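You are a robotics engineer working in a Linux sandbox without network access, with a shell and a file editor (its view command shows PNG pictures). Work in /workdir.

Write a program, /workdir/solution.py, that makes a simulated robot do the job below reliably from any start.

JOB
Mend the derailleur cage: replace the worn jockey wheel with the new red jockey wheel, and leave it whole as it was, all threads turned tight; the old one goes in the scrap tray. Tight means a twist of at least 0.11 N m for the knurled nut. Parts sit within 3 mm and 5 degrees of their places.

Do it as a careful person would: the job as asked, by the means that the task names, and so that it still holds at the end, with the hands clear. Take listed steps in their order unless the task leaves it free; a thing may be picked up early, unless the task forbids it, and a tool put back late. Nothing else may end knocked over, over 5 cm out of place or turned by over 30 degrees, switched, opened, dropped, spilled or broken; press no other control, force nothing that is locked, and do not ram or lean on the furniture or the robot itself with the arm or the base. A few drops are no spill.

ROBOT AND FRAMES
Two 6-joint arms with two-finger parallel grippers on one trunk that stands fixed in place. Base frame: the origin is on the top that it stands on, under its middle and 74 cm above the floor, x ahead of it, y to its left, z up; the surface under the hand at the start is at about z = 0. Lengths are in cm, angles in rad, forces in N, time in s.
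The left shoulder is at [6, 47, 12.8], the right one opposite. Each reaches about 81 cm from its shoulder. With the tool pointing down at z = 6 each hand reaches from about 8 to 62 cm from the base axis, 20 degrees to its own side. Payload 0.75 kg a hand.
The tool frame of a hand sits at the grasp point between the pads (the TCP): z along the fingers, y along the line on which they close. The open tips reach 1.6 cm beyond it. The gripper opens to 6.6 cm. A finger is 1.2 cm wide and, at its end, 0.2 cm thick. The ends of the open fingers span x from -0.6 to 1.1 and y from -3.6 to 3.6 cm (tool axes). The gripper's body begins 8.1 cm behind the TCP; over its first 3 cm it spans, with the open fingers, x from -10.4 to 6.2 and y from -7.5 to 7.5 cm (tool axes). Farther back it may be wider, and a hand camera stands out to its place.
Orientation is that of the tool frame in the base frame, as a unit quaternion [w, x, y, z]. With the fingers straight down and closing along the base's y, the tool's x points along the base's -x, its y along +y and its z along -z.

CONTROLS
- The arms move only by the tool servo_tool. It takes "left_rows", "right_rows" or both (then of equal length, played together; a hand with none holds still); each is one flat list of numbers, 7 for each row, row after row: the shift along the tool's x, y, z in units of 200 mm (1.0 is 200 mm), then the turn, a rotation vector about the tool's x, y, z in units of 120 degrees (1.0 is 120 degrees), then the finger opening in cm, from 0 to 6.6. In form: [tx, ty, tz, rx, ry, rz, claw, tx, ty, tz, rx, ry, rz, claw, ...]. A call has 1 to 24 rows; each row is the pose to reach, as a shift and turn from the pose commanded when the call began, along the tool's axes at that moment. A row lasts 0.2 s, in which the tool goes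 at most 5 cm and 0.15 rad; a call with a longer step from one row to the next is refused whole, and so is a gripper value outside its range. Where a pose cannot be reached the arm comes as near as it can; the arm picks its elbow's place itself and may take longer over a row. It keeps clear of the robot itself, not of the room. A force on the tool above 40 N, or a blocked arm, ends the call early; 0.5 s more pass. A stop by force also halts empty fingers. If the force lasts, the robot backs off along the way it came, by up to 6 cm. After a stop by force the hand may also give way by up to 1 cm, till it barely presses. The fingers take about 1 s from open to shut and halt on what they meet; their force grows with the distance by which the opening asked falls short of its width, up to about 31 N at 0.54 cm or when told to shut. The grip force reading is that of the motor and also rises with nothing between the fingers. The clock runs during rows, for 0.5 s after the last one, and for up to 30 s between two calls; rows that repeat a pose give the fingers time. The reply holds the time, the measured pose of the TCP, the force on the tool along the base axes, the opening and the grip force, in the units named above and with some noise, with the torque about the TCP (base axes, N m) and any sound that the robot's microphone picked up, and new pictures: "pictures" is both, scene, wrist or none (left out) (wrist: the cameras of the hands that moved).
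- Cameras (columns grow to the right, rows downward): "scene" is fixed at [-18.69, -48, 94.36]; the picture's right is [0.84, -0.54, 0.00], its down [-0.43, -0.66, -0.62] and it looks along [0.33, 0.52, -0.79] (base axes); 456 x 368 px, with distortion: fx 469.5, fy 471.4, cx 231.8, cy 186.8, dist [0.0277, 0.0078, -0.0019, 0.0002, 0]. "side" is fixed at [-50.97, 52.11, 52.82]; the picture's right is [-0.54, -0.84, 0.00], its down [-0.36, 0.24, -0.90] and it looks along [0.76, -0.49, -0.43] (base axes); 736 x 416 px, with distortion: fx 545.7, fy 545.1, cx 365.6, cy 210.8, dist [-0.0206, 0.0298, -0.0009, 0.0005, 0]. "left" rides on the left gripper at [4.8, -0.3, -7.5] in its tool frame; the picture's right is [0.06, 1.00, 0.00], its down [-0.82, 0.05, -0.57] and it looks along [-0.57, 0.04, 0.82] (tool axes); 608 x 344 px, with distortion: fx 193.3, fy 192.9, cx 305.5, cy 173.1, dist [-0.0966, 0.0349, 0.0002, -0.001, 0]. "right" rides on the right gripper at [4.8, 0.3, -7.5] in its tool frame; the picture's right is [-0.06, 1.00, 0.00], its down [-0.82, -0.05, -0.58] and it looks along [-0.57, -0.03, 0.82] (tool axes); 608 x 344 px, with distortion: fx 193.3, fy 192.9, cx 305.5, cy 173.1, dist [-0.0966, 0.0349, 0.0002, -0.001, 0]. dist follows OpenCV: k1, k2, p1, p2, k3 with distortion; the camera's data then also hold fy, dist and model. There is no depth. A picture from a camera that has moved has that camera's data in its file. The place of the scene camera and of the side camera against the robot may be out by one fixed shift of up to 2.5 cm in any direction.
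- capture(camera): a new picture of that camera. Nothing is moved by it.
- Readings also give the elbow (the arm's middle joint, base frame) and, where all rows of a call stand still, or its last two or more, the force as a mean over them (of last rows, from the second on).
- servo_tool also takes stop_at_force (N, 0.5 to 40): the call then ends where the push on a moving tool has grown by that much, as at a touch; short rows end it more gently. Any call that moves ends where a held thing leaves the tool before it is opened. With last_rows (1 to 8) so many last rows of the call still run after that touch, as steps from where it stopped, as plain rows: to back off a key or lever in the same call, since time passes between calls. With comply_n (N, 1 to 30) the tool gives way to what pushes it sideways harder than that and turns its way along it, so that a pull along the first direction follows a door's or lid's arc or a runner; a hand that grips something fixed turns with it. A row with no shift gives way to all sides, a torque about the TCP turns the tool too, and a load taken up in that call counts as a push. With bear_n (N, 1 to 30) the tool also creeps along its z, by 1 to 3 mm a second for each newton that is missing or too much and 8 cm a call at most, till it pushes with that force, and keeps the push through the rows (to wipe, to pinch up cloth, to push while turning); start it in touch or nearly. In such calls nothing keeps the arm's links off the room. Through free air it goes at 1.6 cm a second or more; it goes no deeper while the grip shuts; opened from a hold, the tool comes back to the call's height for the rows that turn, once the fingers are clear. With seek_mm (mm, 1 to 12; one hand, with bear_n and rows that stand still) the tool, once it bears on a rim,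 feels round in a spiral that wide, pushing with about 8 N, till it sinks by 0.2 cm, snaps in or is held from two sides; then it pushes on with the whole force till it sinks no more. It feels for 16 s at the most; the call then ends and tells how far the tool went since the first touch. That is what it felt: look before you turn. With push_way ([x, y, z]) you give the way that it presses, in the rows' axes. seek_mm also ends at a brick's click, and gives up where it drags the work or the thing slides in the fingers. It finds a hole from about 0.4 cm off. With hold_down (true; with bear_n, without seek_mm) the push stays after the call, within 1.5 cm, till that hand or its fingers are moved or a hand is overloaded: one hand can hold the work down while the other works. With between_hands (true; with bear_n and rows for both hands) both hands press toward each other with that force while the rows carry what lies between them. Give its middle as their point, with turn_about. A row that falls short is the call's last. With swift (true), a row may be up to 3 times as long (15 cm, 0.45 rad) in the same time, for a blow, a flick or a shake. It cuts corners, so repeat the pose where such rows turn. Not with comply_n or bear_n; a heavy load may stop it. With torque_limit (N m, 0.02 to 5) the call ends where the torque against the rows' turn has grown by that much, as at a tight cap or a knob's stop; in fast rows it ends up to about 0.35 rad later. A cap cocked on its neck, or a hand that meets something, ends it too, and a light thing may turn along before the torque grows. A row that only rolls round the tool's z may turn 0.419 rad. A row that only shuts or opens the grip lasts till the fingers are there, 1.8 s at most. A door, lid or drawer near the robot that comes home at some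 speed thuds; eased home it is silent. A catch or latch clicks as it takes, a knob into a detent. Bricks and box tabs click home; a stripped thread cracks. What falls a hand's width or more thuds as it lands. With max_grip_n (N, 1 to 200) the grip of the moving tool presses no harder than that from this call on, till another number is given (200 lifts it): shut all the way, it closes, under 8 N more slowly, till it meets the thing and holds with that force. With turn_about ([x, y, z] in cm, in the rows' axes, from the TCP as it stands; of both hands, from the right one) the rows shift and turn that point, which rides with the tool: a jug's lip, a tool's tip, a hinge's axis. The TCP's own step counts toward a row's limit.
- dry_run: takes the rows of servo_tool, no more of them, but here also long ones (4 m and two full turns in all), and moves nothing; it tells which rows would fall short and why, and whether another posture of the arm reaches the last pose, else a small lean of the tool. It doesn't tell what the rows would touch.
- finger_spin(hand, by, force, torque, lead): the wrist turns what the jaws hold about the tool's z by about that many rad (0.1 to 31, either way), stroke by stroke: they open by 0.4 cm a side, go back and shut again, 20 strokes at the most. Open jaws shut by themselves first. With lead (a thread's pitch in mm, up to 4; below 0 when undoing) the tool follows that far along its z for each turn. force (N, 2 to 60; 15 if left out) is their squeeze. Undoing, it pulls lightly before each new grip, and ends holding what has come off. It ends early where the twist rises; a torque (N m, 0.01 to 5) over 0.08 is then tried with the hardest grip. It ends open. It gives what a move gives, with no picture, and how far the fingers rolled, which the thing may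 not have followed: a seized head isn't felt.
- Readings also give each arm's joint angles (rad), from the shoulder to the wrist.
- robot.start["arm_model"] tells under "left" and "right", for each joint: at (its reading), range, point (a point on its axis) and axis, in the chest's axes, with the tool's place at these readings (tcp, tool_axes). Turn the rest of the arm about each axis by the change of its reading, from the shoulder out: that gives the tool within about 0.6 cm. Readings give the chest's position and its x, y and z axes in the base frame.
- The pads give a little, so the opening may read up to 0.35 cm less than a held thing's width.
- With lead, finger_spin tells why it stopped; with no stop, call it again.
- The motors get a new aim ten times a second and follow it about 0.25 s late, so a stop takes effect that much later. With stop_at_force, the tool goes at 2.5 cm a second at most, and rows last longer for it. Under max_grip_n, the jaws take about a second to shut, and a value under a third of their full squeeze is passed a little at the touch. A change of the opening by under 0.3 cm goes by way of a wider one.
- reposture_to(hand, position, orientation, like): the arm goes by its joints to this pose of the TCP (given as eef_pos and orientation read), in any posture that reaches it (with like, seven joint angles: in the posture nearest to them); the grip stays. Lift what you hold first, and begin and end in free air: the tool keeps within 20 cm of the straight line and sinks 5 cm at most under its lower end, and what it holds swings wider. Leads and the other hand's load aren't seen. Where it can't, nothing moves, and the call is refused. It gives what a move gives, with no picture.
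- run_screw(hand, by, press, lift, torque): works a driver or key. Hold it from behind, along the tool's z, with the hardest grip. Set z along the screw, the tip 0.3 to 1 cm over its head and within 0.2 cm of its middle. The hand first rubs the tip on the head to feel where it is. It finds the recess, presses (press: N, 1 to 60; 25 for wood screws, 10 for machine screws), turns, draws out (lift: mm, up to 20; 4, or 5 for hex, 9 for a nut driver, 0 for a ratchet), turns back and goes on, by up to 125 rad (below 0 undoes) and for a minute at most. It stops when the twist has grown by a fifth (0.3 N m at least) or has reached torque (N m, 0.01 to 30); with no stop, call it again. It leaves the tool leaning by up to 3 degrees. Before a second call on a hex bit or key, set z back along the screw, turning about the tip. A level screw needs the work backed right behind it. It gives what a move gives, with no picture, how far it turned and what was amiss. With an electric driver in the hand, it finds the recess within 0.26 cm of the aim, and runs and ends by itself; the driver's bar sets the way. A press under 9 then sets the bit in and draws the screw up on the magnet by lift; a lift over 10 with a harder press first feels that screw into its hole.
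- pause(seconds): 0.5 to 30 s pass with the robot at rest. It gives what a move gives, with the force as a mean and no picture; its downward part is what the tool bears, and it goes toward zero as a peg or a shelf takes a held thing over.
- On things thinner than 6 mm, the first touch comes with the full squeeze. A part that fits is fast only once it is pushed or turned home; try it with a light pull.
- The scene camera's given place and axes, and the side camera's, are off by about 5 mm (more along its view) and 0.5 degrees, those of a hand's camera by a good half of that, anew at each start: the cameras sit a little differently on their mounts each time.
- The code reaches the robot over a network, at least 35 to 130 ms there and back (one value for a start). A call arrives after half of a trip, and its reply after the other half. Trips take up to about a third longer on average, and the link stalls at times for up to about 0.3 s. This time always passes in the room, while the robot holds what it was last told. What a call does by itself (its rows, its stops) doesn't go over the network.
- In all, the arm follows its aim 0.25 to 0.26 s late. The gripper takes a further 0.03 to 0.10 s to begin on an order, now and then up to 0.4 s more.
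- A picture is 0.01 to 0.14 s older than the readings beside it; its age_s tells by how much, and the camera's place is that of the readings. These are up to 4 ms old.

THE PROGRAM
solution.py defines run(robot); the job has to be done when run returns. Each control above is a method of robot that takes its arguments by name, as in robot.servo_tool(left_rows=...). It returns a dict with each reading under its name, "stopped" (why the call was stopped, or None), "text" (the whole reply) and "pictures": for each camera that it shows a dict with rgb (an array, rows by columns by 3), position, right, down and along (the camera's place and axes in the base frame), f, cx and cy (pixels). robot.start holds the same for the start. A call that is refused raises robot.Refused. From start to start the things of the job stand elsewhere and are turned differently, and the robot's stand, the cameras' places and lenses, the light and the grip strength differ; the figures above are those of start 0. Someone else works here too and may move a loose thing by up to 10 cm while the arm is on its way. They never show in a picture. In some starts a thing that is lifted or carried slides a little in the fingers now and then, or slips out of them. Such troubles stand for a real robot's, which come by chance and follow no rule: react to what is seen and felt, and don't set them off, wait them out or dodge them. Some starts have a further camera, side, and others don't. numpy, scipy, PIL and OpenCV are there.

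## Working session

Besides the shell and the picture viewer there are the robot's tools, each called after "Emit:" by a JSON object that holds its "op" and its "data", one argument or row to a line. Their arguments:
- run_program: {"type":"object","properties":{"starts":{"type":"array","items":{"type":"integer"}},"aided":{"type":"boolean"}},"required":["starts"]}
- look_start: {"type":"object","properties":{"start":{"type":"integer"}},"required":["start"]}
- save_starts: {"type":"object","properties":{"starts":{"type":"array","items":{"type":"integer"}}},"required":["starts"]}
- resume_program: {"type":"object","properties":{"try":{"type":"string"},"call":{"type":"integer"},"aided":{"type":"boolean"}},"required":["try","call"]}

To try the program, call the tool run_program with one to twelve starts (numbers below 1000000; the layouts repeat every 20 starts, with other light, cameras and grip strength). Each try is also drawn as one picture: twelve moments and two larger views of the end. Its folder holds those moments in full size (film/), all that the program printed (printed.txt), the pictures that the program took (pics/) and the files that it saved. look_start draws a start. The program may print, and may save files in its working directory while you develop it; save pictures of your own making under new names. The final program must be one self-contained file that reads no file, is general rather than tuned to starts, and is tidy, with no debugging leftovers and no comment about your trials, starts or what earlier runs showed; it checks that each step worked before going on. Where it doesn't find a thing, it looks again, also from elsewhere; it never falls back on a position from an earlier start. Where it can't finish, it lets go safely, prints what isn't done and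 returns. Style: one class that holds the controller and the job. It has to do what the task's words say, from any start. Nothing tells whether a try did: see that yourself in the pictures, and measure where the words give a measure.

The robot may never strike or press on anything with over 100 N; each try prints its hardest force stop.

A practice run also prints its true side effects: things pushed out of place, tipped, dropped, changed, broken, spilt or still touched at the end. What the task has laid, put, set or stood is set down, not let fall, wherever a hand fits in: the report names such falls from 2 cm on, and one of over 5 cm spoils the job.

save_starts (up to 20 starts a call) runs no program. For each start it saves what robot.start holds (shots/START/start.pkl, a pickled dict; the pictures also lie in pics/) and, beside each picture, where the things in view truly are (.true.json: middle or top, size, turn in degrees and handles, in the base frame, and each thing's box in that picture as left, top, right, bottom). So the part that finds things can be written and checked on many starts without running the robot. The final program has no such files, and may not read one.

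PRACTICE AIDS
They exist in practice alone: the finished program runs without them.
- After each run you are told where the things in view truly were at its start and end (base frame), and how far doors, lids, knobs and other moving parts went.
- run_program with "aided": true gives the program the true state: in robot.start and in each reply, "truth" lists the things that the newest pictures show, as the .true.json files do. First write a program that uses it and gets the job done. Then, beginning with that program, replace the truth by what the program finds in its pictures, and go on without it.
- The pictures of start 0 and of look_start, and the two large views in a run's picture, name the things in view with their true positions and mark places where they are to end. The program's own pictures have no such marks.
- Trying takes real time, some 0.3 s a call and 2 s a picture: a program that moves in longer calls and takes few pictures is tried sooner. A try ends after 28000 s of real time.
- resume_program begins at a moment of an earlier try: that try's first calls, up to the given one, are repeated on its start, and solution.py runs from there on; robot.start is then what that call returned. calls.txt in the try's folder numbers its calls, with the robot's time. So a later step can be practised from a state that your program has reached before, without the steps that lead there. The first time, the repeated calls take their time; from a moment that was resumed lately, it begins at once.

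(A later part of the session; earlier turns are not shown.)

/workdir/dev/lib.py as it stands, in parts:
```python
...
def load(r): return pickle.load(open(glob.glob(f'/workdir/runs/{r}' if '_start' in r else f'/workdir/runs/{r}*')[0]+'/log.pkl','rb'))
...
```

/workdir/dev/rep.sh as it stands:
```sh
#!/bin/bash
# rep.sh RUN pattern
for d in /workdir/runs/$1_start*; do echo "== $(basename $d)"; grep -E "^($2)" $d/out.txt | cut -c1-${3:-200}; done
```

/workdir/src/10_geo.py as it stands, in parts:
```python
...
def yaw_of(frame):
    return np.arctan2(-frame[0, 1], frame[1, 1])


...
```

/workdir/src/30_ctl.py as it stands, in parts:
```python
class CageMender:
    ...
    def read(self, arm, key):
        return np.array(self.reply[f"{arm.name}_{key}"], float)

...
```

View /workdir/v/a.png

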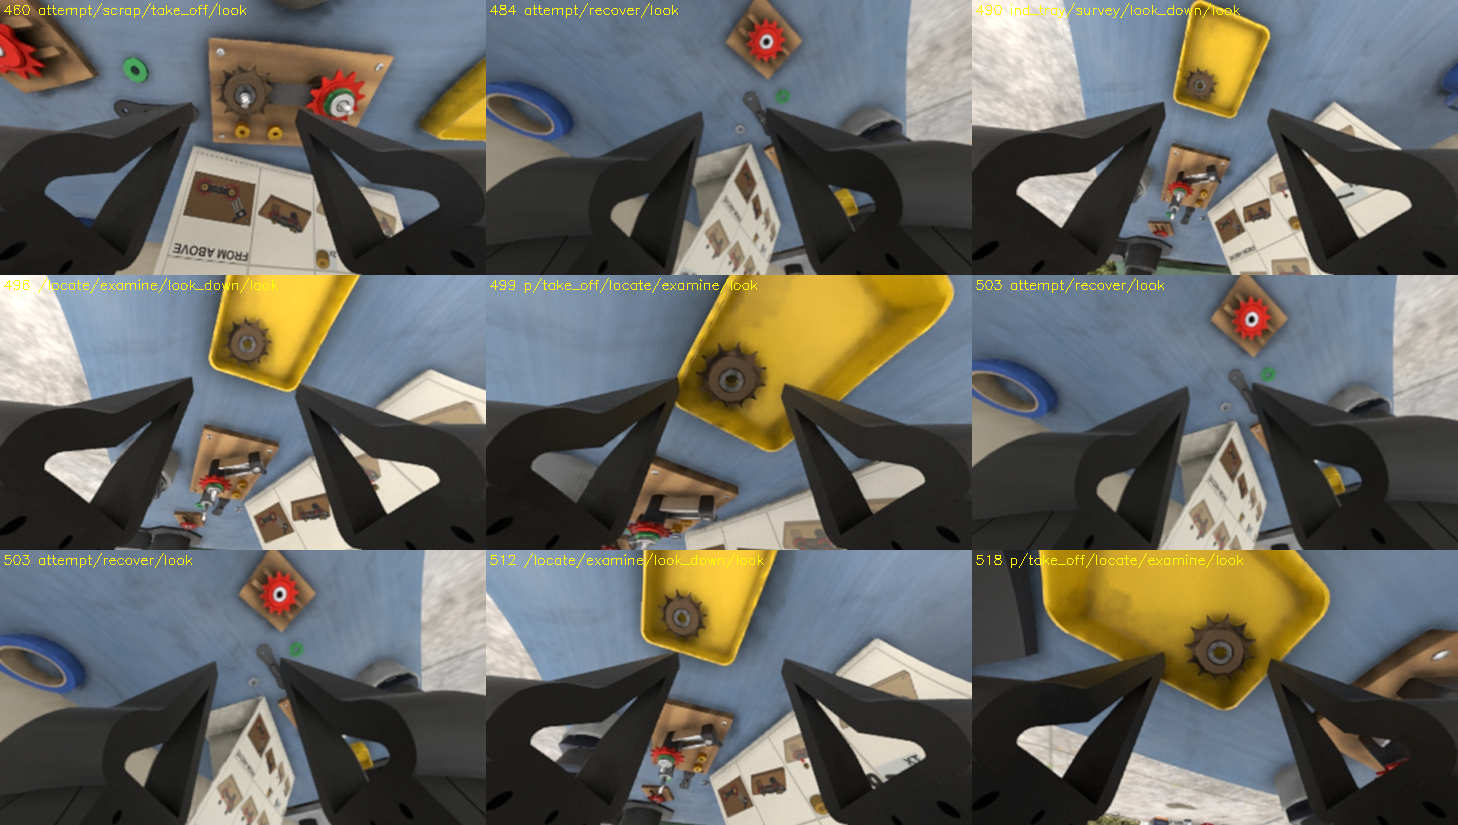

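```bash
cd /workdir && dev/rep.sh 026 'hold' 170 | awk '{printf "%s\n",$0}' | sed 's/array//; s/  */ /g' | head -150 | cut -c1-130 | grep -vE "\[ ?-?0\.0?[0-9]? +-?0\.0?[0-9]? +-?0\. .*\(\[ ?-?0\.0?[0-9]? ?, -?0\.0?[0-9]? ?, -?0\.0?[0-9]? ?\]\)\, 0\)" | head -70
```

```text
== 026_start10
hold cage plate [ 0.07 -0.05 0. -0. 0. 0.83] 25 0.89 0.69 ('true', ([ 0.05, -0. , -0.03]), 1)
hold bearing seal [-0.02 0. -0. 0. 0. 0. ] 36 0.95 0.95 ('true', ([-0.01, 0.01, -0.05]), 1)
hold new wheel [-0.06 -0.01 0. 0. 0. 0. ] 36 1.00 1.00 ('true', ([-0.12, -0.01, 0.11]), 0)
hold new wheel [ 0.02 -0.02 -0. -0. 0. -0. ] 36 1.00 1.00 ('true', ([-0.09, 0. , 0.15]), 0)
hold bearing seal [ 0.05 0.02 0. -0. 0. -0. ] 30 0.83 0.83 ('true', ([ 0.1 , -0.04, 0.16]), 1)
hold bearing seal [ 0.03 -0.01 0. -0. 0. -0. ] 33 0.92 0.92 ('true', ([-0. , -0.03, 0.16]), 0)
hold dust cover [-0.02 -0.07 -0. -0. 0. 0. ] 26 0.76 0.74 ('true', ([-0.07, -0.02, 0.11]), 0)
hold cage plate [ 0.01 -0.02 -0. 0.01 -0. 0.44] 34 1.00 1.00 ('true', ([ 0.02, -0.03, 0.04]), 1)
hold nut [ 0.07 -0.07 0. -0. -0. -0. ] 13 0.62 0.57 ('true', ([0.01, 0. , 0.16]), 0)
hold nut [ 0.09 -0.01 0. -0. -0. -0. ] 11 0.92 0.44 ('true', ([0.02, 0.06, 0.18]), 0)
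hold nut [ 0.06 -0.04 0. -0. -0. -0. ] 17 0.74 0.74 ('true', ([0.06, 0. , 0.11]), 0)
hold nut [ 0.05 0.09 -0. 0. -0. -0. ] 12 1.00 0.52 ('true', ([0.06, 0.06, 0.09]), 1)
== 026_start11
hold nut [-0.09 0. 0. -0. -0. 0. ] 16 1.00 0.67 ('true', ([-0.03, -0.02, -0.01]), 1)
hold cage plate [ 0.01 -0.02 0. -0. -0. -0.03] 25 0.96 0.74 ('true', ([ 0.04, -0.03, -0.02]), 1)
hold new wheel [ 0.06 0.01 -0. 0. -0. 0. ] 36 1.00 1.00 ('true', ([0.01, 0.03, 0.01]), 1)
hold bearing seal [ 0.03 -0.03 0. 0. 0. -0. ] 32 0.84 0.84 ('true', ([ 0.03, -0.02, 0.11]), 0)
hold bearing seal [ 0.04 0.02 -0. -0. 0. -0. ] 33 0.87 0.87 ('true', ([-0.09, 0.04, 0.12]), 1)
hold dust cover [-0.01 -0.03 -0. -0. 0. -0. ] 22 0.67 0.63 ('true', ([-0.13, 0.03, 0.09]), 0)
hold cage plate [-0. -0.01 0. 0. 0. 0. ] 34 1.00 1.00 ('true', ([0.03, 0.01, 0.08]), 1)
hold nut [ 0.06 0.05 -0. -0. -0. 0. ] 13 1.00 0.54 ('true', ([ 0.09, -0. , 0.1 ]), 1)
== 026_start12
hold nut [-0.14 -0.02 0. -0. 0. 0. ] 12 0.92 0.52 ('true', ([-0.02, -0.04, -0.02]), 1)
hold cage plate [ 0.16 -0.02 -0. 0. 0. 0.43] 25 0.74 0.69 ('true', ([0.04, 0.01, 0.02]), 0)
hold worn wheel [ 0.02 -0.04 -0. -0. -0. 0. ] 23 0.64 0.64 ('true', ([ 0. , -0.04, -0. ]), 1)
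hold new wheel [-0.1 -0.02 0. -0. 0. 0. ] 36 1.00 1.00 ('true', ([-0.14, 0.01, -0.03]), 0)
hold dust cover [-0.01 -0. 0. -0. 0. 0. ] 28 0.78 0.78 ('true', ([-0. , -0.07, 0.06]), 1)
hold nut [ 0.05 -0.02 0. -0. -0. -0. ] 16 0.70 0.70 ('true', ([-0.02, -0.04, 0.11]), 1)
hold nut [ 0. 0.03 0. 0. -0. -0. ] 10 0.83 0.42 ('true', ([0.01, 0.12, 0.04]), 0)
== 026_start13
hold nut [ 0.08 0.01 0. -0. -0. -0. ] 15 1.00 0.62 ('true', ([ 0.09, -0.04, 0.03]), 1)
hold nut [-0.21 -0. 0. 0. -0. -0. ] 12 0.86 0.50 ('true', ([-0.07, -0.1 , -0.18]), 1)
hold new wheel [-0.09 -0.02 -0. -0. 0. 0. ] 36 1.00 1.00 ('true', ([-0.11, -0.01, -0.21]), 0)
hold bearing seal [-0. -0.01 -0. -0. 0. 0. ] 31 0.82 0.82 ('true', ([ 0.07, -0.12, 0.09]), 0)
hold dust cover [-0.03 -0.07 -0. 0. 0. -0. ] 25 0.71 0.69 ('true', ([-0.04, 0. , 0.12]), 0)
hold cage plate [-0.03 -0. -0. -0. -0. 0.05] 31 1.00 0.97 ('true', ([-0.07, -0.04, -0.1 ]), 1)
hold nut [ 0.11 -0. 0. -0. -0. -0. ] 13 1.00 0.52 ('true', ([ 0.09, -0.02, 0.02]), 0)
hold nut [ 0.08 0.01 0. 0. -0. 0. ] 12 0.92 0.48 ('true', ([0. , 0. , 0.17]), 0)
== 026_start14
hold nut [ 0.09 -0.02 0. -0. -0. -0. ] 15 0.94 0.62 ('true', ([ 0.16, -0.01, 0.01]), 1)
hold nut [ 0.04 -0.01 -0. 0. -0. -0. ] 16 0.94 0.67 ('true', ([ 0.11, 0.01, -0.01]), 1)
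hold cage plate [ 0.05 0.01 0. 0. 0. -0.29] 23 0.85 0.68 ('true', ([ 0.12, -0.06, -0.03]), 0)
hold dust cover [ 0.01 -0. 0. -0. 0. 0. ] 23 0.72 0.64 ('true', ([-0.07, -0.02, 0.06]), 1)
hold bearing seal [ 0.04 -0.03 0. -0. 0. -0. ] 31 0.82 0.82 ('true', ([-0.04, 0.02, -0.01]), 1)
hold worn wheel [ 0.04 -0.05 0. 0. 0. 0. ] 26 0.72 0.72 ('true', ([-0.06, 0.03, 0.03]), 1)
hold new wheel [ 0.1 0. 0. 0. 0. -0. ] 36 1.00 1.00 ('true', ([ 0.14, -0.03, -0.17]), 0)
hold new wheel [ 0.02 0. -0. 0. -0. 0. ] 34 0.94 0.94 ('true', ([ 0.04, -0.01, -0.15]), 0)
hold bearing seal [ 0.01 -0.01 -0. -0. 0. -0. ] 35 0.92 0.92 ('true', ([-0.14, -0.1 , 0.16]), 0)
hold bearing seal [ 0.01 0.03 0. 0. 0. -0. ] 27 0.71 0.71 ('true', ([-0.05, 0. , 0.17]), 0)
hold dust cover [ 0.11 -0.02 0. 0. 0. 0. ] 23 0.68 0.66 ('true', ([-0.05, -0.07, 0.16]), 0)
hold dust cover [-0.07 0.03 0. -0. 0. 0. ] 25 0.78 0.71 ('true', ([-0.08, 0.02, 0.16]), 0)
hold cage plate [-0.21 -0.01 -0. -0. -0. 0.19] 34 1.00 1.00 ('true', ([-0.19, -0.1 , 0.1 ]), 0)
hold nut [ 0.05 -0.06 -0. -0. -0. -0. ] 13 1.00 0.57 ('true', ([0.09, 0.03, 0.11]), 0)
hold nut [ 0.06 -0.02 0. -0. -0. 0. ] 19 0.79 0.79 ('true', ([ 0.05, -0. , 0.08]), 1)
hold nut [ 0.03 0.08 -0. -0. -0. 0. ] 14 1.00 0.58 ('true', ([0.02, 0.06, 0.07]), 1)
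== 026_start16
hold nut [-0.13 -0.03 -0. -0. -0. -0. ] 12 0.92 0.50 ('true', ([-0.08, -0.07, -0.06]), 1)
hold nut [-0.15 -0.01 -0. -0. 0. -0. ] 12 0.80 0.48 ('true', ([ 0.05, 0.09, -0.18]), 0)
hold nut [-0.01 -0.01 -0. 0. -0. -0. ] 13 0.54 0.54 ('true', ([ 0.01, -0.03, 0.14]), 0)
hold bearing seal [ 0.11 -0.02 0. -0. 0. -0. ] 29 0.81 0.81 ('true', ([0.03, 0.01, 0.13]), 0)
hold dust cover [-0.03 -0.04 -0. -0. 0. 0. ] 29 0.81 0.81 ('true', ([-0.08, 0. , 0.11]), 0)
hold cage plate [-0.06 0.01 0. -0. 0. -0.31] 33 0.97 0.97 ('true', ([-0.12, 0.04, -0.05]), 0)
hold cage plate [ 0.01 -0.01 -0. 0. 0. 0.18] 34 1.00 1.00 ('true', ([ 0.02, -0.07, 0.07]), 1)
hold nut [ 0.02 -0.01 -0. -0. -0. -0. ] 13 0.54 0.54 ('true', ([0.01, 0. , 0.16]), 0)
hold nut [ 0.05 -0. 0. -0. -0. -0. ] 12 0.92 0.50 ('true', ([0.08, 0.1 , 0.17]), 0)
== 026_start4
hold nut [-0.08 -0.05 -0. -0. 0. 0. ] 14 1.00 0.56 ('true', ([ 0.01, -0. , -0.06]), 1)
hold nut [-0.1 0.05 0. 0. 0. -0. ] 14 0.93 0.56 ('true', ([ 0.01, -0.06, 0.03]), 1)
hold cage plate [ 0.08 -0.01 0. -0. 0. 0.14] 26 0.81 0.74 ('true', ([ 0.01, -0.01, -0.02]), 1)grep: warning: stray \ before ,
```

```bash
cd /workdir && grep -n "stopped in row.*force" runs/026_start14/out.txt | cut -c1-260; n=$(grep -n "stops so far" runs/026_start14/out.txt | head -1 | cut -d: -f1); sed -n "$((n-5)),$((n+3))p" runs/026_start14/out.txt | cut -c1-200; echo; n=$(grep -n MISHAP runs/026_start10/out.txt | head -1 | cut -d: -f1); sed -n "$((n-16)),$((n))p" runs/026_start10/out.txt | cut -c1-170;  echo; n=$(grep -n MISHAP runs/026_start12/out.txt | head -1 | cut -d: -f1); sed -n "$((n-8)),$((n))p" runs/026_start12/out.txt | cut -c1-170
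```

```text
945:879 attempt/screw_on/start_nut/settle/move r 1131.8 [0.01 4.17 9.76] tilt [0.2 0.2] yaw 180 F [-0.7  0.  -0.3] Mz 0.01 w 1.78 g 32.9  stops so far: 1, the hardest at 40 N stopped in row 2 (right hand): the force on the tool passed its limit at 40 N (the re
874 attempt/screw_on/start_nut/settle/move r 1126.8 [-0.    4.19  9.7 ] tilt [-0.   0.1] yaw -180 F [1.  2.2 1.9] Mz 0.02 w 1.78 g 33.1 
875 attempt/screw_on/start_nut/settle/move r 1127.8 [-0.    4.23  9.71] tilt [0.1 0.3] yaw 180 F [ 0.9 -1.4 -0.7] Mz -0.01 w 1.78 g 33.6 
876 attempt/screw_on/start_nut/settle/move r 1128.8 [-0.02  4.23  9.73] tilt [-0.   0.3] yaw 180 F [ 1.2 -2.8 -1.1] Mz -0.07 w 1.78 g 32.9 
877 attempt/screw_on/start_nut/settle/move r 1129.8 [-0.07  4.34 10.01] tilt [-0.3  0.3] yaw -180 F [-0.3 -4.  -1. ] Mz -0.01 w 1.78 g 33.2 
878 attempt/screw_on/start_nut/settle/move r 1130.8 [-0.05  4.47  9.98] tilt [-0.   0.8] yaw -180 F [1.1 3.7 0.7] Mz 0.04 w 1.78 g 33.2 
879 attempt/screw_on/start_nut/settle/move r 1131.8 [0.01 4.17 9.76] tilt [0.2 0.2] yaw 180 F [-0.7  0.  -0.3] Mz 0.01 w 1.78 g 32.9  stops so far: 1, the hardest at 40 N stopped in row 2 (right hand)
880 attempt/screw_on/start_nut/move r 1133.2 [-0.    4.27  9.73] tilt [0.1 0.2] yaw -180 F [ 0.  -3.9  1.7] Mz 0.01 w 1.78 g 32.5  stops so far: 1, the hardest at 40 N
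881 attempt/screw_on/start_nut/move r 1134.7 [0.01 4.26 9.73] tilt [0.1 0.2] yaw -180 F [-1.  -2.   6.2] Mz 0.0 w 1.78 g 32.5  stops so far: 1, the hardest at 40 N
nut at [0.03 0.01 0.05]

415 PIC attempt/put_aside/take_off/look
416 empt/put_aside/take_off/grip/travel/move r 558.5 [ 0.11  0.16 10.53] tilt [0.2 0.4] yaw 90 F [0.  0.8 1.5] Mz -0.06 w 1.93 g 0.1 
417 empt/put_aside/take_off/grip/settle/move r 559.6 [ 0.08 -0.03 10.26] tilt [ 0.1 -0.3] yaw 90 F [-0.1 -0.1  0.2] Mz -0.01 w 1.93 g 0.1 
418 attempt/put_aside/take_off/grip/move r 561.0 [0.08 0.04 8.78] tilt [ 0.  -0.4] yaw 90 F [1.  0.6 2. ] Mz 0.0 w 1.93 g 0.2 
419 empt/put_aside/take_off/grip/settle/move r 562.0 [0.07 0.02 8.78] tilt [0.1 0.2] yaw 90 F [0.1 5.  1.2] Mz 0.06 w 1.93 g 0.1 
420 empt/put_aside/take_off/grip/settle/move r 563.1 [-0.02 -0.17  8.94] tilt [ 0.  -0.4] yaw 90 F [ 0.  -2.7 -1.1] Mz 0.05 w 1.93 g 0.1 
421 empt/put_aside/take_off/grip/settle/move r 564.1 [0.02 0.16 8.94] tilt [0.  0.6] yaw 90 F [ 0.5  0.8 -0.9] Mz 0.04 w 1.93 g 0.1 
422 empt/put_aside/take_off/grip/settle/move r 565.2 [-0.03 -0.14  8.97] tilt [ 0.  -0.4] yaw 90 F [ 0.1 -2.7 -0.8] Mz -0.03 w 1.93 g 0.1 
423 empt/put_aside/take_off/grip/settle/move r 566.2 [-0.03 -0.11  8.97] tilt [ 0.  -0.4] yaw 90 F [ 0.3 -3.1  0. ] Mz 0.01 w 1.93 g 0.1 
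424 empt/put_aside/take_off/grip/settle/move r 567.2 [-0.04  0.15  8.97] tilt [-0.2  0.5] yaw 90 F [-0.3  0.7  1.1] Mz 0.01 w 1.93 g 0.1 
425 empt/put_aside/take_off/grip/settle/move r 568.3 [0.07 0.02 8.9 ] tilt [0.  0.1] yaw 90 F [-0.5 -1.3  1.2] Mz 0.01 w 1.93 g 0.1 
426 empt/put_aside/take_off/grip/settle/move r 569.4 [ 0.04 -0.08  8.85] tilt [-0.1 -0.4] yaw 90 F [-0.7 -2.3 -0.4] Mz 0.01 w 1.93 g 0.1 
427 empt/put_aside/take_off/grip/settle/move r 570.4 [-0.    0.03  8.8 ] tilt [0.2 0.2] yaw 90 F [0.6 3.9 1. ] Mz 0.03 w 1.93 g 0.0 
428 empt/put_aside/take_off/grip/settle/move r 571.4 [-0.01 -0.02  8.82] tilt [ 0.1 -0. ] yaw 90 F [ 0.1  0.3 -1.5] Mz -0.01 w 1.93 g 0.2 
429 empt/put_aside/take_off/grip/settle/move r 572.5 [-0.04 -0.14  8.82] tilt [ 0.1 -0.3] yaw 90 F [-0.3 -0.2 -0.7] Mz -0.02 w 1.93 g 0.0 
430 empt/put_aside/take_off/grip/settle/move r 573.5 [0.01 0.07 9.22] tilt [0.1 0. ] yaw 90 F [-0.2 -2.5 -0.2] Mz -0.05 w 1.93 g 0.0 
MISHAP take the cage plate off the fingers did not get round the cage plate

1015 attempt/screw_on/wrench/roll r 1336.3 [-0.07  3.43  8.97] tilt [-0.3 -2.3] yaw 89 F [ 0.  -0.1  0.8] Mz -0.08 w 1.46 g 23.6 {'torque_limit': 0.16} stopped in row 3 (
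1016 attempt/screw_on/wrench/roll r 1338.1 [-0.32  3.31  9.  ] tilt [-0.3 -2.6] yaw 73 F [-1.7 -2.9  2.9] Mz -0.01 w 1.22 g 31.0 
1017 attempt/screw_on/wrench r 1339.5 [-0.05  2.75  8.95] tilt [-0.4 -2.1] yaw 73 F [ 0.1 -0.1  3.7] Mz -0.03 w 0.58 g 0.0  stopped in row 2 (right hand): the held thing 
1018 attempt/screw_on/wrench/fingers r 1340.8 [1.02 2.39 8.95] tilt [ 0.1 -2.6] yaw 72 F [ 2.4 -5.6  2.4] Mz 0.06 w 2.92 g 0.0 
1019 PIC attempt/screw_on/look
wrenched 1 [('knurled nut', [12.0, 4.2, 7.6], -59.0, 0), ('knurled nut', [12.0, -4.2, 7.6], -54.0, 0)]
1020 attempt/screw_on/wrench/grip_nut/move r 1342.5 [-0.99  3.08  9.  ] tilt [-0.3 -1.6] yaw 91 F [ -0.5 -22.1   4.6] Mz -0.35 w 2.99 g 0.0 
1021 attempt/screw_on/wrench/grip_nut/fingers r 1344.0 [-0.02  3.13  8.96] tilt [ 0.  -1.3] yaw 91 F [  2.7 -16.8   5.3] Mz -0.17 w 1.03 g 17.5 
MISHAP screw a nut on tight the fingers did not shut on the nut
```

```bash
cd /workdir && for s in 4 11 12; do grep -E "^(wrenched|snug|nut at)" runs/026_start$s/out.txt | sed "s/'knurled nut', //g" | cut -c1-130; echo; done
```

```text
nut at [-0.04 -0.01  0.07]
snug at 0.044724699868119444
wrenched 1 [([17.8, 0.1, 2.0], 175.0, 0), ([12.0, -4.2, 7.7], -2.0, 0)]
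wrenched 2 [([17.8, 0.1, 2.0], 175.0, 0), ([12.0, -4.2, 7.7], -2.0, 0)]
nut at [0.01 0.01 0.1 ]
snug at 0.04044605765697451
wrenched 0 [([12.0, 4.2, 7.7], -44.0, 0), ([12.0, -4.2, 7.7], -2.0, 0)]
wrenched 1 [([12.0, 4.2, 7.6], -56.0, 0), ([12.0, -4.2, 7.7], -2.0, 0)]
wrenched 2 [([12.0, 4.2, 7.6], -56.0, 0), ([12.0, -4.2, 7.7], -2.0, 0)]

nut at [-0.01  0.    0.04]
snug at 0.04528484081654405
wrenched 1 [([17.8, 0.1, 2.0], 169.0, 0), ([12.0, -4.2, 7.7], -5.0, 0)]
wrenched 2 [([17.8, 0.1, 2.0], 169.0, 0), ([12.0, -4.2, 7.7], -4.0, 0)]
nut at [0.01 0.01 0.07]
snug at 0.03986810662267626
wrenched 0 [([12.0, 4.2, 7.7], -43.0, 0), ([12.0, -4.2, 7.7], -4.0, 0)]
wrenched 1 [([12.0, 4.2, 7.7], -56.0, 0), ([12.0, -4.2, 7.7], -4.0, 0)]
wrenched 2 [([12.0, 4.2, 7.6], -69.0, 0), ([12.0, -4.2, 7.7], -4.0, 0)]

nut at [-0.05  0.1   0.01]
snug at 0.02748139056669885
wrenched 1 [([17.9, 0.2, 2.0], 175.0, 0), ([12.0, -4.2, 7.6], -54.0, 0)]
wrenched 2 [([17.9, 0.2, 2.0], 175.0, 0), ([12.0, -4.2, 7.6], -54.0, 0)]
nut at [-0.01  0.06  0.06]
snug at 0.026580845587001356
wrenched 1 [([12.0, 4.2, 7.6], -59.0, 0), ([12.0, -4.2, 7.6], -54.0, 0)]
snug at 0.02590528939918446
wrenched 1 [([12.0, 4.2, 7.6], -59.0, 0), ([12.0, -4.2, 7.6], -54.0, 0)]
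wrenched 2 [([12.0, 4.2, 7.6], -59.0, 0), ([12.0, -4.2, 7.6], -54.0, 0)]
```

```bash
cd /workdir && for s in 4 11; do n=$(grep -n "^snug" runs/026_start$s/out.txt | head -1 | cut -d: -f1); sed -n "$((n-22)),$((n+40))p" runs/026_start$s/out.txt | grep -vE "settle|grip_nut/move|PIC|examine" | sed 's/attempt\/screw_on\///; s/stopped in row/STOP/' | cut -c1-175; echo; done; python3 - <<'E'
import json,glob
for s in [0,4,8,11,12]:
    for f in glob.glob(f'/workdir/shots/{s}/pics/*scene*.true.json')+glob.glob(f'/workdir/shots/{s}/*scene*.true.json'):
        d=json.load(open(f)); d=d if isinstance(d,list) else d.get('things',d)
        print(s,[(t['centre'],t['yaw']) for t in d if 'nut' in t['name']])
E
```

```text
869 grip_nut/fingers r 1108.9 [ 0.05 -4.2   9.25] tilt [0.1 0. ] yaw 180 F [-0.9 -2.9  0.6] Mz 0.06 w 1.77 g 33.3 
870 roll r 1114.2 [-0.12 -4.21  9.21] tilt [-0.1 -0.1] yaw 0 F [-0.1 -3.9  0.3] Mz 0.02 w 1.77 g 33.1 {'torque_limit': 0.08}
871 fingers r 1115.4 [-0.1  -4.09  9.22] tilt [-0.1  0.1] yaw -0 F [ 0.2 -1.5 -1.1] Mz -0.02 w 2.96 g 0.1 
872 roll_to/roll r 1117.6 [-0.02 -4.07  9.27] tilt [-0.1  0.3] yaw 179 F [-0.8 -2.5 -1.7] Mz 0.01 w 2.96 g 0.1 
874 grip_nut/fingers r 1119.7 [-0.01 -4.19  9.26] tilt [-0.1 -0.2] yaw -179 F [-1.1  0.5  4. ] Mz -0.04 w 1.77 g 33.0 
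875 roll r 1124.3 [-0.09 -4.2   9.2 ] tilt [-0.  -0.1] yaw 1 F [-0.9  0.3  4.1] Mz 0.04 w 1.77 g 33.3 {'torque_limit': 0.08}
876 fingers r 1125.5 [-0.05 -4.14  9.18] tilt [0.2 0. ] yaw 1 F [0.  2.  1.8] Mz 0.01 w 2.96 g 0.0 
877 roll_to/roll r 1127.6 [-0.05 -4.23  9.15] tilt [ 0.1 -0.2] yaw 179 F [-0.6 -0.3  0.8] Mz -0.03 w 2.96 g 0.0 
879 grip_nut/fingers r 1130.0 [ 0.15 -4.2   9.08] tilt [ 0.1 -0.1] yaw -180 F [0.9 1.8 1.5] Mz -0.04 w 1.77 g 32.9 
880 roll r 1133.6 [-0.15 -4.36  9.07] tilt [-0.4 -0.4] yaw 50 F [0.  1.7 0.6] Mz -0.26 w 1.77 g 32.5 {'torque_limit': 0.08} STOP 14 (right hand): the torque grew by the amount
881 fingers r 1134.8 [-0.17 -4.38  9.07] tilt [-0.5 -0.4] yaw 51 F [0.8 0.3 0.8] Mz 0.03 w 2.96 g 0.2 
882 roll_to/roll r 1136.5 [-0.19 -4.4   9.08] tilt [-0.6 -0.6] yaw 179 F [-0.2 -0.8 -0.1] Mz -0.01 w 2.96 g 0.0 
884 grip_nut/fingers r 1138.7 [ 0.04 -4.2   9.05] tilt [ 0.1 -0.1] yaw -180 F [-0.2 -2.7  1.1] Mz -0.03 w 1.77 g 33.3 
885 roll r 1139.6 [ 0.07 -4.2   9.08] tilt [ 0.2 -0. ] yaw 177 F [-0.2  1.2  0.8] Mz -0.18 w 1.77 g 32.9 {'torque_limit': 0.08} STOP 2 (right hand): the torque grew by the amo
886 fingers r 1140.8 [ 0.07 -4.24  9.08] tilt [ 0.2 -0.2] yaw 178 F [ 0.8 -0.2 -0.2] Mz 0.02 w 2.96 g 0.1 
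snug at 0.044724699868119444
898 wrench/grip_nut/fingers r 1155.4 [-0.02 -4.8   9.06] tilt [-0.1 -0.1] yaw 91 F [-0.5 -2.1  4.4] Mz -0.05 w 1.65 g 29.9 
899 wrench r 1156.3 [-0.02 -4.79  9.07] tilt [-0.1 -0.9] yaw 91 F [ -0.6 -11.5   4.7] Mz 0.06 w 1.65 g 29.8 
900 wrench/roll r 1157.8 [-0.15 -4.79  9.08] tilt [-0.1 -1.2] yaw 80 F [-0.5  0.6  1.4] Mz -0.13 w 1.63 g 29.6 {'torque_limit': 0.16} STOP 3 (right hand): the torque grew by t
901 wrench/roll r 1159.0 [-0.41 -4.97  9.09] tilt [-0.2 -1.6] yaw 64 F [-1.4 -3.3  4.3] Mz 0.17 w 1.44 g 22.9 
902 wrench r 1159.9 [-0.42 -5.    9.08] tilt [-0.1 -0.3] yaw 64 F [-1.3  9.1  2.4] Mz 0.1 w 1.44 g 23.0 
903 wrench/fingers r 1161.1 [-0.34 -5.35  8.84] tilt [-0.1 -0.8] yaw 64 F [1.2 4.4 0.1] Mz 0.01 w 3.06 g 0.1 
wrenched 1 [('knurled nut', [17.8, 0.1, 2.0], 175.0, 0), ('knurled nut', [12.0, -4.2, 7.7], -2.0, 0)]
909 wrench/grip_nut/fingers r 1167.2 [-0.03 -4.75  9.08] tilt [-0.1 -0.1] yaw 91 F [ 0.5  0.3 -0.4] Mz -0.04 w 1.69 g 32.9 
910 wrench r 1168.2 [-0.03 -4.73  9.09] tilt [-0.1 -1.1] yaw 91 F [  1.  -10.1   0.5] Mz 0.06 w 1.69 g 33.3 
911 wrench/roll r 1169.2 [-0.06 -4.76  9.1 ] tilt [-0.  -1.2] yaw 88 F [-0.5  0.3  2.2] Mz -0.24 w 1.69 g 32.1 {'torque_limit': 0.16} STOP 2 (right hand): the torque grew by t
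912 wrench/roll r 1170.4 [-0.23 -4.91  9.1 ] tilt [-0.1 -1.7] yaw 73 F [-2.1 -2.9  4.3] Mz 0.3 w 1.54 g 27.2 
913 wrench r 1171.3 [-0.25 -4.94  9.09] tilt [ 0.1 -0.4] yaw 73 F [-1.5  6.3  2.1] Mz 0.04 w 1.54 g 27.1 
914 wrench/fingers r 1172.5 [-0.03 -5.22  8.99] tilt [-0.  -0.9] yaw 73 F [0.9 2.5 0.1] Mz 0.01 w 3.02 g 0.2 
wrenched 2 [('knurled nut', [17.8, 0.1, 2.0], 175.0, 0), ('knurled nut', [12.0, -4.2, 7.7], -2.0, 0)]
916 move r 1174.2 [-0.11 -5.54 11.72] tilt [-0.3 -1.5] yaw 72 F [ 0.4 -0.5 -1.6] Mz 0.06 w 3.02 g 0.0 
triangulated nut [5.72 0.04 1.54]

814 roll_to/roll r 1044.7 [-0.01 -4.45  9.02] tilt [-0.  -0.6] yaw 179 F [ 0.2  0.8 -0.1] Mz -0.03 w 2.96 g 0.1 
816 grip_nut/fingers r 1047.0 [-0.01 -4.19  9.34] tilt [-0.1 -0.2] yaw -179 F [ 0.1 -2.7 -0.3] Mz -0.01 w 1.78 g 33.1 
817 roll r 1051.7 [-0.1  -4.18  9.29] tilt [-0.3 -0.1] yaw 1 F [-0.8 -1.1  0.4] Mz 0.07 w 1.78 g 33.3 {'torque_limit': 0.08}
818 fingers r 1053.3 [-0.04 -4.08  9.35] tilt [-0.2  0.2] yaw 1 F [-1.2  0.1 -1.6] Mz 0.03 w 2.96 g 0.1 
819 roll_to/roll r 1055.5 [ 0.02 -3.91  9.45] tilt [-0.2  0.6] yaw 179 F [-0.7  1.4 -0.7] Mz -0.04 w 2.96 g 0.1 
822 grip_nut/fingers r 1058.6 [ 0.07 -4.18  9.22] tilt [0.1 0.1] yaw -180 F [ 0.8  0.4 -0.7] Mz -0.02 w 1.78 g 33.1 
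823 roll r 1064.7 [-0.16 -4.2   9.17] tilt [ 0.1 -0.2] yaw 1 F [0.6 0.2 0. ] Mz 0.02 w 1.78 g 32.8 {'torque_limit': 0.08}
824 fingers r 1065.9 [-0.14 -4.14  9.19] tilt [0.  0.1] yaw 1 F [-0.4  0.6 -1.3] Mz 0.02 w 2.96 g 0.0 
825 roll_to/roll r 1068.0 [-0.15 -4.19  9.24] tilt [ 0.2 -0.2] yaw 179 F [ 0.5  0.  -1.1] Mz 0.02 w 2.96 g 0.1 
827 grip_nut/fingers r 1070.2 [ 0.05 -4.18  9.08] tilt [-0.1  0.2] yaw -180 F [-0.1  3.7  0.7] Mz -0.02 w 1.78 g 32.6 
828 roll r 1074.6 [-0.14 -4.31  9.05] tilt [-0.5 -0. ] yaw 47 F [ 0.6 -0.7 -0.2] Mz -0.25 w 1.78 g 32.5 {'torque_limit': 0.08} STOP 14 (right hand): the torque grew by the amo
829 fingers r 1075.8 [-0.14 -4.31  9.05] tilt [-0.5 -0. ] yaw 47 F [ 0.  -1.   0.3] Mz -0.05 w 2.96 g 0.0 
830 roll_to/roll r 1077.5 [-0.1  -4.3   9.05] tilt [-0.4 -0.1] yaw 180 F [ 0.7 -0.7 -1.3] Mz -0.06 w 2.96 g 0.1 
833 grip_nut/fingers r 1080.6 [ 0.02 -4.19  9.02] tilt [ 0.1 -0.2] yaw -180 F [ 0.6 -2.1  1.4] Mz 0.06 w 1.78 g 33.2 
834 roll r 1081.6 [-0.01 -4.19  9.02] tilt [ 0.1 -0.3] yaw 177 F [-1.1 -0.5  0.5] Mz -0.25 w 1.78 g 33.2 {'torque_limit': 0.08} STOP 2 (right hand): the torque grew by the amo
835 fingers r 1083.1 [ 0.   -4.16  9.01] tilt [ 0.2 -0.1] yaw 177 F [-0.1  1.  -1. ] Mz 0.0 w 2.96 g 0.1 
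snug at 0.04528484081654405
839 wrench/grip_nut/fingers r 1089.7 [-0.05 -4.72  9.18] tilt [-0.   0.3] yaw 91 F [-1.1  0.4  1.2] Mz 0.08 w 1.66 g 31.3 
840 wrench r 1090.6 [-0.04 -4.71  9.18] tilt [ 0.1 -0.4] yaw 90 F [ 0.2 -9.4 -0.1] Mz 0.12 w 1.66 g 31.2 
841 wrench/roll r 1092.1 [-0.17 -4.83  9.19] tilt [-0.1 -1.3] yaw 80 F [ 0.3 -0.6  0.8] Mz -0.1 w 1.59 g 28.2 {'torque_limit': 0.16} STOP 3 (right hand): the torque grew by th
842 wrench/roll r 1093.2 [-0.41 -4.98  9.2 ] tilt [-0.5 -1.7] yaw 64 F [-1.9 -4.5  4.8] Mz 0.1 w 1.33 g 20.2 
843 wrench r 1094.7 [-0.49 -5.09  9.19] tilt [-0.5 -0.5] yaw 63 F [-1.3  7.1  2.2] Mz -0.02 w 1.18 g 32.6 
844 wrench/fingers r 1095.8 [-0.28 -5.4   9.02] tilt [ 0.1 -1.1] yaw 64 F [-0.5  2.8 -0.6] Mz 0.06 w 3.0 g 0.1 
wrenched 1 [('knurled nut', [17.8, 0.1, 2.0], 169.0, 0), ('knurled nut', [12.0, -4.2, 7.7], -5.0, 0)]
854 wrench/grip_nut/fingers r 1105.8 [-0.02 -4.8   9.14] tilt [-0.  -0.2] yaw 91 F [-0.4  0.3  0.4] Mz 0.07 w 1.63 g 29.0 
855 wrench r 1106.8 [-0.01 -4.81  9.12] tilt [-0.1 -0.8] yaw 91 F [ 0.3 -8.3 -0.8] Mz 0.1 w 1.63 g 28.5 
856 wrench/roll r 1108.0 [-0.15 -4.94  9.17] tilt [ 0.1 -1.4] yaw 83 F [0.4 0.2 0.7] Mz -0.26 w 1.52 g 24.7 {'torque_limit': 0.16} STOP 3 (right hand): the torque grew by the 
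857 wrench/roll r 1109.6 [-0.41 -5.07  9.16] tilt [-0. -2.] yaw 67 F [-1.5 -5.2  2.1] Mz 0.01 w 1.26 g 33.1 
858 wrench r 1110.6 [-0.42 -5.1   9.15] tilt [ 0.  -0.9] yaw 67 F [-1.4  5.   2.9] Mz -0.05 w 1.22 g 33.0 
859 wrench/fingers r 1111.8 [-0.24 -5.44  8.87] tilt [-0.1 -1.5] yaw 67 F [-0.5  2.6  0.2] Mz 0.06 w 3.03 g 0.0 
wrenched 2 [('knurled nut', [17.8, 0.1, 2.0], 169.0, 0), ('knurled nut', [12.0, -4.2, 7.7], -4.0, 0)]
861 move r 1113.4 [-0.23 -5.65 11.84] tilt [ 0.1 -1.4] yaw 67 F [-1.   0.1 -1.7] Mz -0.01 w 3.03 g 0.1 
triangulated nut [5.76 0.02 1.65]
871 tempt/screw_on/take_off/grip/travel/move r 1124.0 [5.78 0.   4.76] tilt [-0.1 -0.2] yaw 0 F [-0.9  0.5  2.2] Mz -0.07 w 3.18 g 0.1 
872 t/screw_on/take_off/grip/touch_down/move r 1125.4 [ 5.82 -0.01  3.45] tilt [-0.  -0.2] yaw 0 F [0.2 1.  1.3] Mz -0.03 w 3.18 g 0.0 

0 [([12.0, 4.2, 7.7], -90.0), ([12.0, -4.2, 7.7], -90.0)]
4 [([12.0, 4.2, 7.7], -90.0), ([12.0, -4.2, 7.7], -90.0)]
8 [([12.0, 4.2, 7.7], -90.0), ([12.0, -4.2, 7.7], -90.0)]
11 [([12.0, 4.2, 7.7], -90.0), ([12.0, -4.2, 7.7], -90.0)]
12 [([12.0, 4.2, 7.7], -90.0), ([12.0, -4.2, 7.7], -90.0)]
```

```bash
cd /workdir && cat > dev/nuts.py <<'E'
import sys; exec(open('/workdir/dev/lib.py').read())
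import os
for d in sorted(glob.glob(f'/workdir/runs/{sys.argv[1]}_start*')):
    L=load(os.path.basename(d)); tot=0; res=[]; prev=None; park=None
    for i,e in enumerate(L):
        if 'start_nut/check_hold' in e['tag'] and e.get('truth'):
            tot=0; park=[(t['yaw']) for t in e['truth'] if 'nut' in t['name'] and t['centre'][2]>8.5]; first=None
        if e['tag'].endswith(('start_nut/roll','screw_on/roll')):
            a=(yaw_of(L[i-1]['tool'])-yaw_of(e['tool'])+0.3)%(2*np.pi)-0.3; tot+=np.degrees(a)
            if e['stopped'] and first is None: first=round(tot)
        if e['tag'].endswith('screw_on/look') and e.get('truth'):
            T=e['tool']; c=[t for t in e['truth'] if 'nut' in t['name'] and t['centre'][2]>7]; c=(max if T[1,3]>0 else min)(c,key=lambda t:t['centre'][1])
            r=(round(T[1,3]/5),park,first,round(tot),c['yaw'],c['centre'][2],round((park[0]-c['yaw'])%360) if park else None)
            if res and res[-1][0]==r[0]: res[-1]=r
            else: res.append(r)
    worn=[t['centre'][1] for t in L[0]['truth'] if 'worn' in t['name']]
    print(os.path.basename(d),worn,res)
E
python3 dev/nuts.py 026; python3 dev/nuts.py 025
```

```text
026_start10 [-4.2] [(-1, [1.0], 2231, 2231, -69.0, 7.6, 70), (1, [-4.0], 2252, 2252, -74.0, 7.6, 70)]
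026_start11 [-4.2] [(-1, [-3.0], 2152, 2156, -4.0, 7.7, 1), (1, [-10.0], 2168, 2171, -69.0, 7.6, 59)]
026_start12 [-4.2] [(-1, [0.0], 2217, 2217, -54.0, 7.6, 54), (0, [-4.0], 2220, 2220, -59.0, 7.6, 55), (1, [-4.0], 2220, 2222, -59.0, 7.6, 55)]
026_start13 [-9.2] [(-1, [1.0], 2236, 2236, -70.0, 7.6, 71), (1, [-5.0], 2239, 2239, -74.0, 7.6, 69)]
026_start14 [-4.2] [(-1, [-30.0], 2216, 2216, -81.0, 7.6, 51), (1, [-11.0], 2233, 2233, -80.0, 7.6, 69)]
026_start16 [-4.2] [(-1, [-21.0], 2233, 2233, -90.0, 7.6, 69), (1, [-18.0], 2225, 2225, -76.0, 7.6, 58)]
026_start4 [-4.2] [(-1, [0.0], 2150, 2153, -2.0, 7.7, 2), (1, [-5.0], 2167, 2169, -56.0, 7.6, 51)]
026_start7 [-9.2] [(-1, [-4.0], 2233, 2233, -74.0, 7.6, 70), (1, [-5.0], 2240, 2240, -74.0, 7.6, 69)]
026_start8 [-4.2] []
026_start9 [-4.2] [(-1, [-5.0], 2243, 2243, -73.0, 7.6, 68), (1, [-25.0], 2228, 2228, -94.0, 7.6, 69)]
025_start3 [-4.2] [(-1, [-51.0], 2280, 2287, -122.0, 7.6, 71), (1, [-11.0], 2270, 2295, -65.0, 7.6, 54)]
025_start4 [-4.2] []
025_start5 [-9.2] [(-1, [-43.0], 2267, 2297, -114.0, 7.6, 71), (1, [-33.0], 2275, 2298, -105.0, 7.6, 72)]
```

```bash
cd /workdir && cat > /tmp/a.py <<'E'
import sys; exec(open('/workdir/dev/lib.py').read())
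import os
for d in sorted(glob.glob(f'/workdir/runs/026_start*')):
    L=load(os.path.basename(d))
    e=[e for e in L if e.get('truth') and e['tag'].endswith('screw_on/look')]
    if not e: continue
    e=e[-1]; y0=np.mean([t['centre'][1] for t in e['truth'] if 'nut' in t['name']])
    print(os.path.basename(d),[(t['name'].split()[-1],t['centre'],t['yaw'],t['tilt']) for t in e['truth'] if 'centre' in t and t['centre'][2]>5 and -5<t['centre'][1]-y0<1 and abs(t['centre'][0]-12)<1])
print([t for t in L[0]['truth'] if 'centre' in t and t['centre'][2]>5 and -5<t['centre'][1]-y0<1 and abs(t['centre'][0]-12)<1])
E
python3 /tmp/a.py;  for s in 4; do n=$(grep -n "^snug" runs/026_start$s/out.txt | tail -1 | cut -d: -f1); sed -n "$((n-9)),$((n+50))p" runs/026_start$s/out.txt | grep -E "roll|wrenched" | sed 's/attempt\/screw_on\///; s/stopped in row/STOP/' | cut -c1-175; echo; done; for s in 4 11 10 13; do grep -E "^peck" runs/026_start$s/out.txt | awk '{k=$2 $3; a[k]=$0} END{for(k in a) print a[k]}'; echo; done
```

```text
026_start10 [('wheel', [12.0, -4.2, 5.4], -123.0, 0), ('seal', [12.0, -4.2, 6.0], -90.0, 0), ('plate', [12.0, -0.1, 7.3], -90.0, 0), ('nut', [12.0, -4.2, 7.6], -69.0, 0)]
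026_start11 [('wheel', [12.0, -4.2, 5.4], -133.0, 0), ('seal', [12.0, -4.2, 6.0], -90.0, 0), ('cover', [12.0, -4.2, 6.4], -90.0, 0), ('plate', [12.0, -0.1, 7.3], -90.0, 0), ('nut', [12.0, -4.2, 7.7], -4.0, 0)]
026_start12 [('wheel', [12.0, -4.2, 5.4], -137.0, 0), ('seal', [12.0, -4.2, 6.0], -90.0, 0), ('plate', [12.0, -0.1, 7.3], -91.0, 0), ('nut', [12.0, -4.2, 7.6], -54.0, 0)]
026_start13 [('wheel', [12.0, -9.2, 5.4], 128.0, 0), ('seal', [12.0, -9.2, 6.0], -90.0, 0), ('plate', [12.0, -5.0, 7.3], -90.0, 0), ('nut', [12.0, -9.2, 7.6], -70.0, 0)]
026_start14 [('wheel', [12.0, -4.2, 5.4], 134.0, 0), ('seal', [12.0, -4.2, 6.0], -89.0, 0), ('plate', [12.0, -0.1, 7.3], -90.0, 0), ('nut', [12.0, -4.2, 7.6], -81.0, 0)]
026_start16 [('wheel', [12.0, -4.2, 5.4], 131.0, 0), ('seal', [12.0, -4.2, 6.0], -91.0, 0), ('plate', [12.0, -0.1, 7.3], -90.0, 0), ('nut', [12.0, -4.2, 7.6], -90.0, 0)]
026_start4 [('wheel', [12.0, -4.2, 5.4], -132.0, 0), ('seal', [12.0, -4.2, 6.0], -165.0, 0), ('plate', [12.1, 0.0, 7.3], -90.0, 0), ('nut', [12.0, -4.2, 7.7], -2.0, 0)]
026_start7 [('wheel', [12.0, -9.2, 5.4], -126.0, 0), ('seal', [12.0, -9.2, 6.0], -90.0, 0), ('plate', [12.0, -5.1, 7.3], -90.0, 0), ('nut', [12.0, -9.2, 7.6], -74.0, 0)]
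026_start9 [('wheel', [12.0, -4.2, 5.4], -129.0, 0), ('seal', [12.0, -4.2, 6.0], -98.0, 0), ('cover', [12.0, -4.2, 6.4], -90.0, 0), ('plate', [12.0, 0.0, 7.3], -90.0, 0), ('nut', [12.0, -4.2, 7.6], -73.0, 0)]
[{'name': 'bearing seal', 'centre': [12.0, -4.2, 6.0], 'size': [2.7, 2.7, 0.4], 'yaw': -90.0, 'tilt': 0, 'foot_top_z': [5.8, 6.2]}, {'name': 'cage plate', 'centre': [12.0, 0.0, 7.3], 'size': [11.3, 2.9, 1.3], 'yaw': -90.0, 'tilt': 0, 'foot_top_z': [6.7, 8.0]}, {'name': 'knurled nut', 'centre': [12.0, -4.2, 7.7], 'size': [1.9, 1.9, 1.1], 'yaw': -90.0, 'tilt': 0, 'foot_top_z': [7.1, 8.2]}, {'name': 'worn jockey wheel', 'centre': [12.0, -4.2, 5.4], 'size': [5.4, 5.4, 0.8], 'yaw': -90.0, 'tilt': 0, 'foot_top_z': [5.0, 5.8]}]
1065 roll r 1392.3 [-0.04  4.23  9.09] tilt [-0.   0.3] yaw 32 F [-0.3  1.2  0.9] Mz -0.27 w 1.77 g 32.6 {'torque_limit': 0.08} STOP 15 (right hand): the torque grew by the am
1067 roll_to/roll r 1395.6 [-0.03  4.24  9.09] tilt [-0.1  0.3] yaw 180 F [-0.6 -0.8 -0.2] Mz -0.04 w 2.96 g 0.0 
1070 roll r 1398.8 [0.1  4.24 9.02] tilt [ 0.4 -0.2] yaw 178 F [ 0.9  0.7 -0.5] Mz -0.23 w 1.79 g 32.4 {'torque_limit': 0.08} STOP 2 (right hand): the torque grew by the amoun
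1083 wrench/roll r 1415.6 [-0.3   3.74  9.09] tilt [-0.2 -1.5] yaw 63 F [ -0.6 -13.5   1.4] Mz 0.03 w 1.67 g 30.3 {'torque_limit': 0.16}
wrenched 0 [('knurled nut', [12.0, 4.2, 7.7], -44.0, 0), ('knurled nut', [12.0, -4.2, 7.7], -2.0, 0)]
1102 wrench/roll r 1434.7 [-0.05  3.46  9.11] tilt [-0.1 -1.7] yaw 90 F [-0.2  0.   1.2] Mz -0.04 w 1.5 g 25.1 {'torque_limit': 0.16} STOP 3 (right hand): the torque grew by t
1103 wrench/roll r 1435.8 [-0.29  3.48  9.13] tilt [-0.2 -1.6] yaw 73 F [-1.8  1.5  0.2] Mz 0.04 w 1.48 g 24.9 
wrenched 1 [('knurled nut', [12.0, 4.2, 7.6], -56.0, 0), ('knurled nut', [12.0, -4.2, 7.7], -2.0, 0)]

peck bearing seal 9 [-0.08 -0.    0.06] -0.10 [0.6 0.6 9.3]
peck cage plate 0 [ 0.03 -0.    0.12] 0.30 [0.4 0.4 1.7]
peck new wheel 2 [ 0.02 -0.03  0.01] 0.05 [-0.3 -1.   2.3]
peck dust cover 0 [ 0.   -0.01  0.04] -0.10 [-0.3  0.   5.6]

peck bearing seal 2 [-0.07  0.02  0.08] -0.10 [-1.6 -4.1  1.3]
peck cage plate 0 [ 0.   -0.    0.03] -0.10 [-0.5 -1.5  6.4]
peck new wheel 1 [-0.02  0.02  0.1 ] -0.01 [-0.7 -1.9  1.6]
peck dust cover 0 [-0.05 -0.01  0.11] -0.10 [-0.1 -0.9  3.9]

peck bearing seal 20 [-0.06  0.05  0.08] -0.10 [-1.  -9.   9.2]
peck cage plate 0 [ 0.01 -0.01  0.07] 0.30 [ 0.9 -1.3  2.7]
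peck new wheel 4 [-0.02 -0.02  0.12] -0.10 [-1.  -1.5  4.3]
peck dust cover 3 [ 0.01 -0.03  0.08] -0.10 [-1.   1.1  8.7]

peck bearing seal 0 [-0.   -0.03  0.02] -0.10 [-1.1 -1.5  6.1]
peck cage plate 0 [ 0.   -0.03  0.03] -0.10 [ 0.6 -0.3  7.3]
peck new wheel 1 [-0.01  0.02  0.03] -0.04 [-0.5 -0.3  1.3]
peck dust cover 0 [-0.01  0.01  0.02] -0.10 [ 0.3 -1.   6.5]
```

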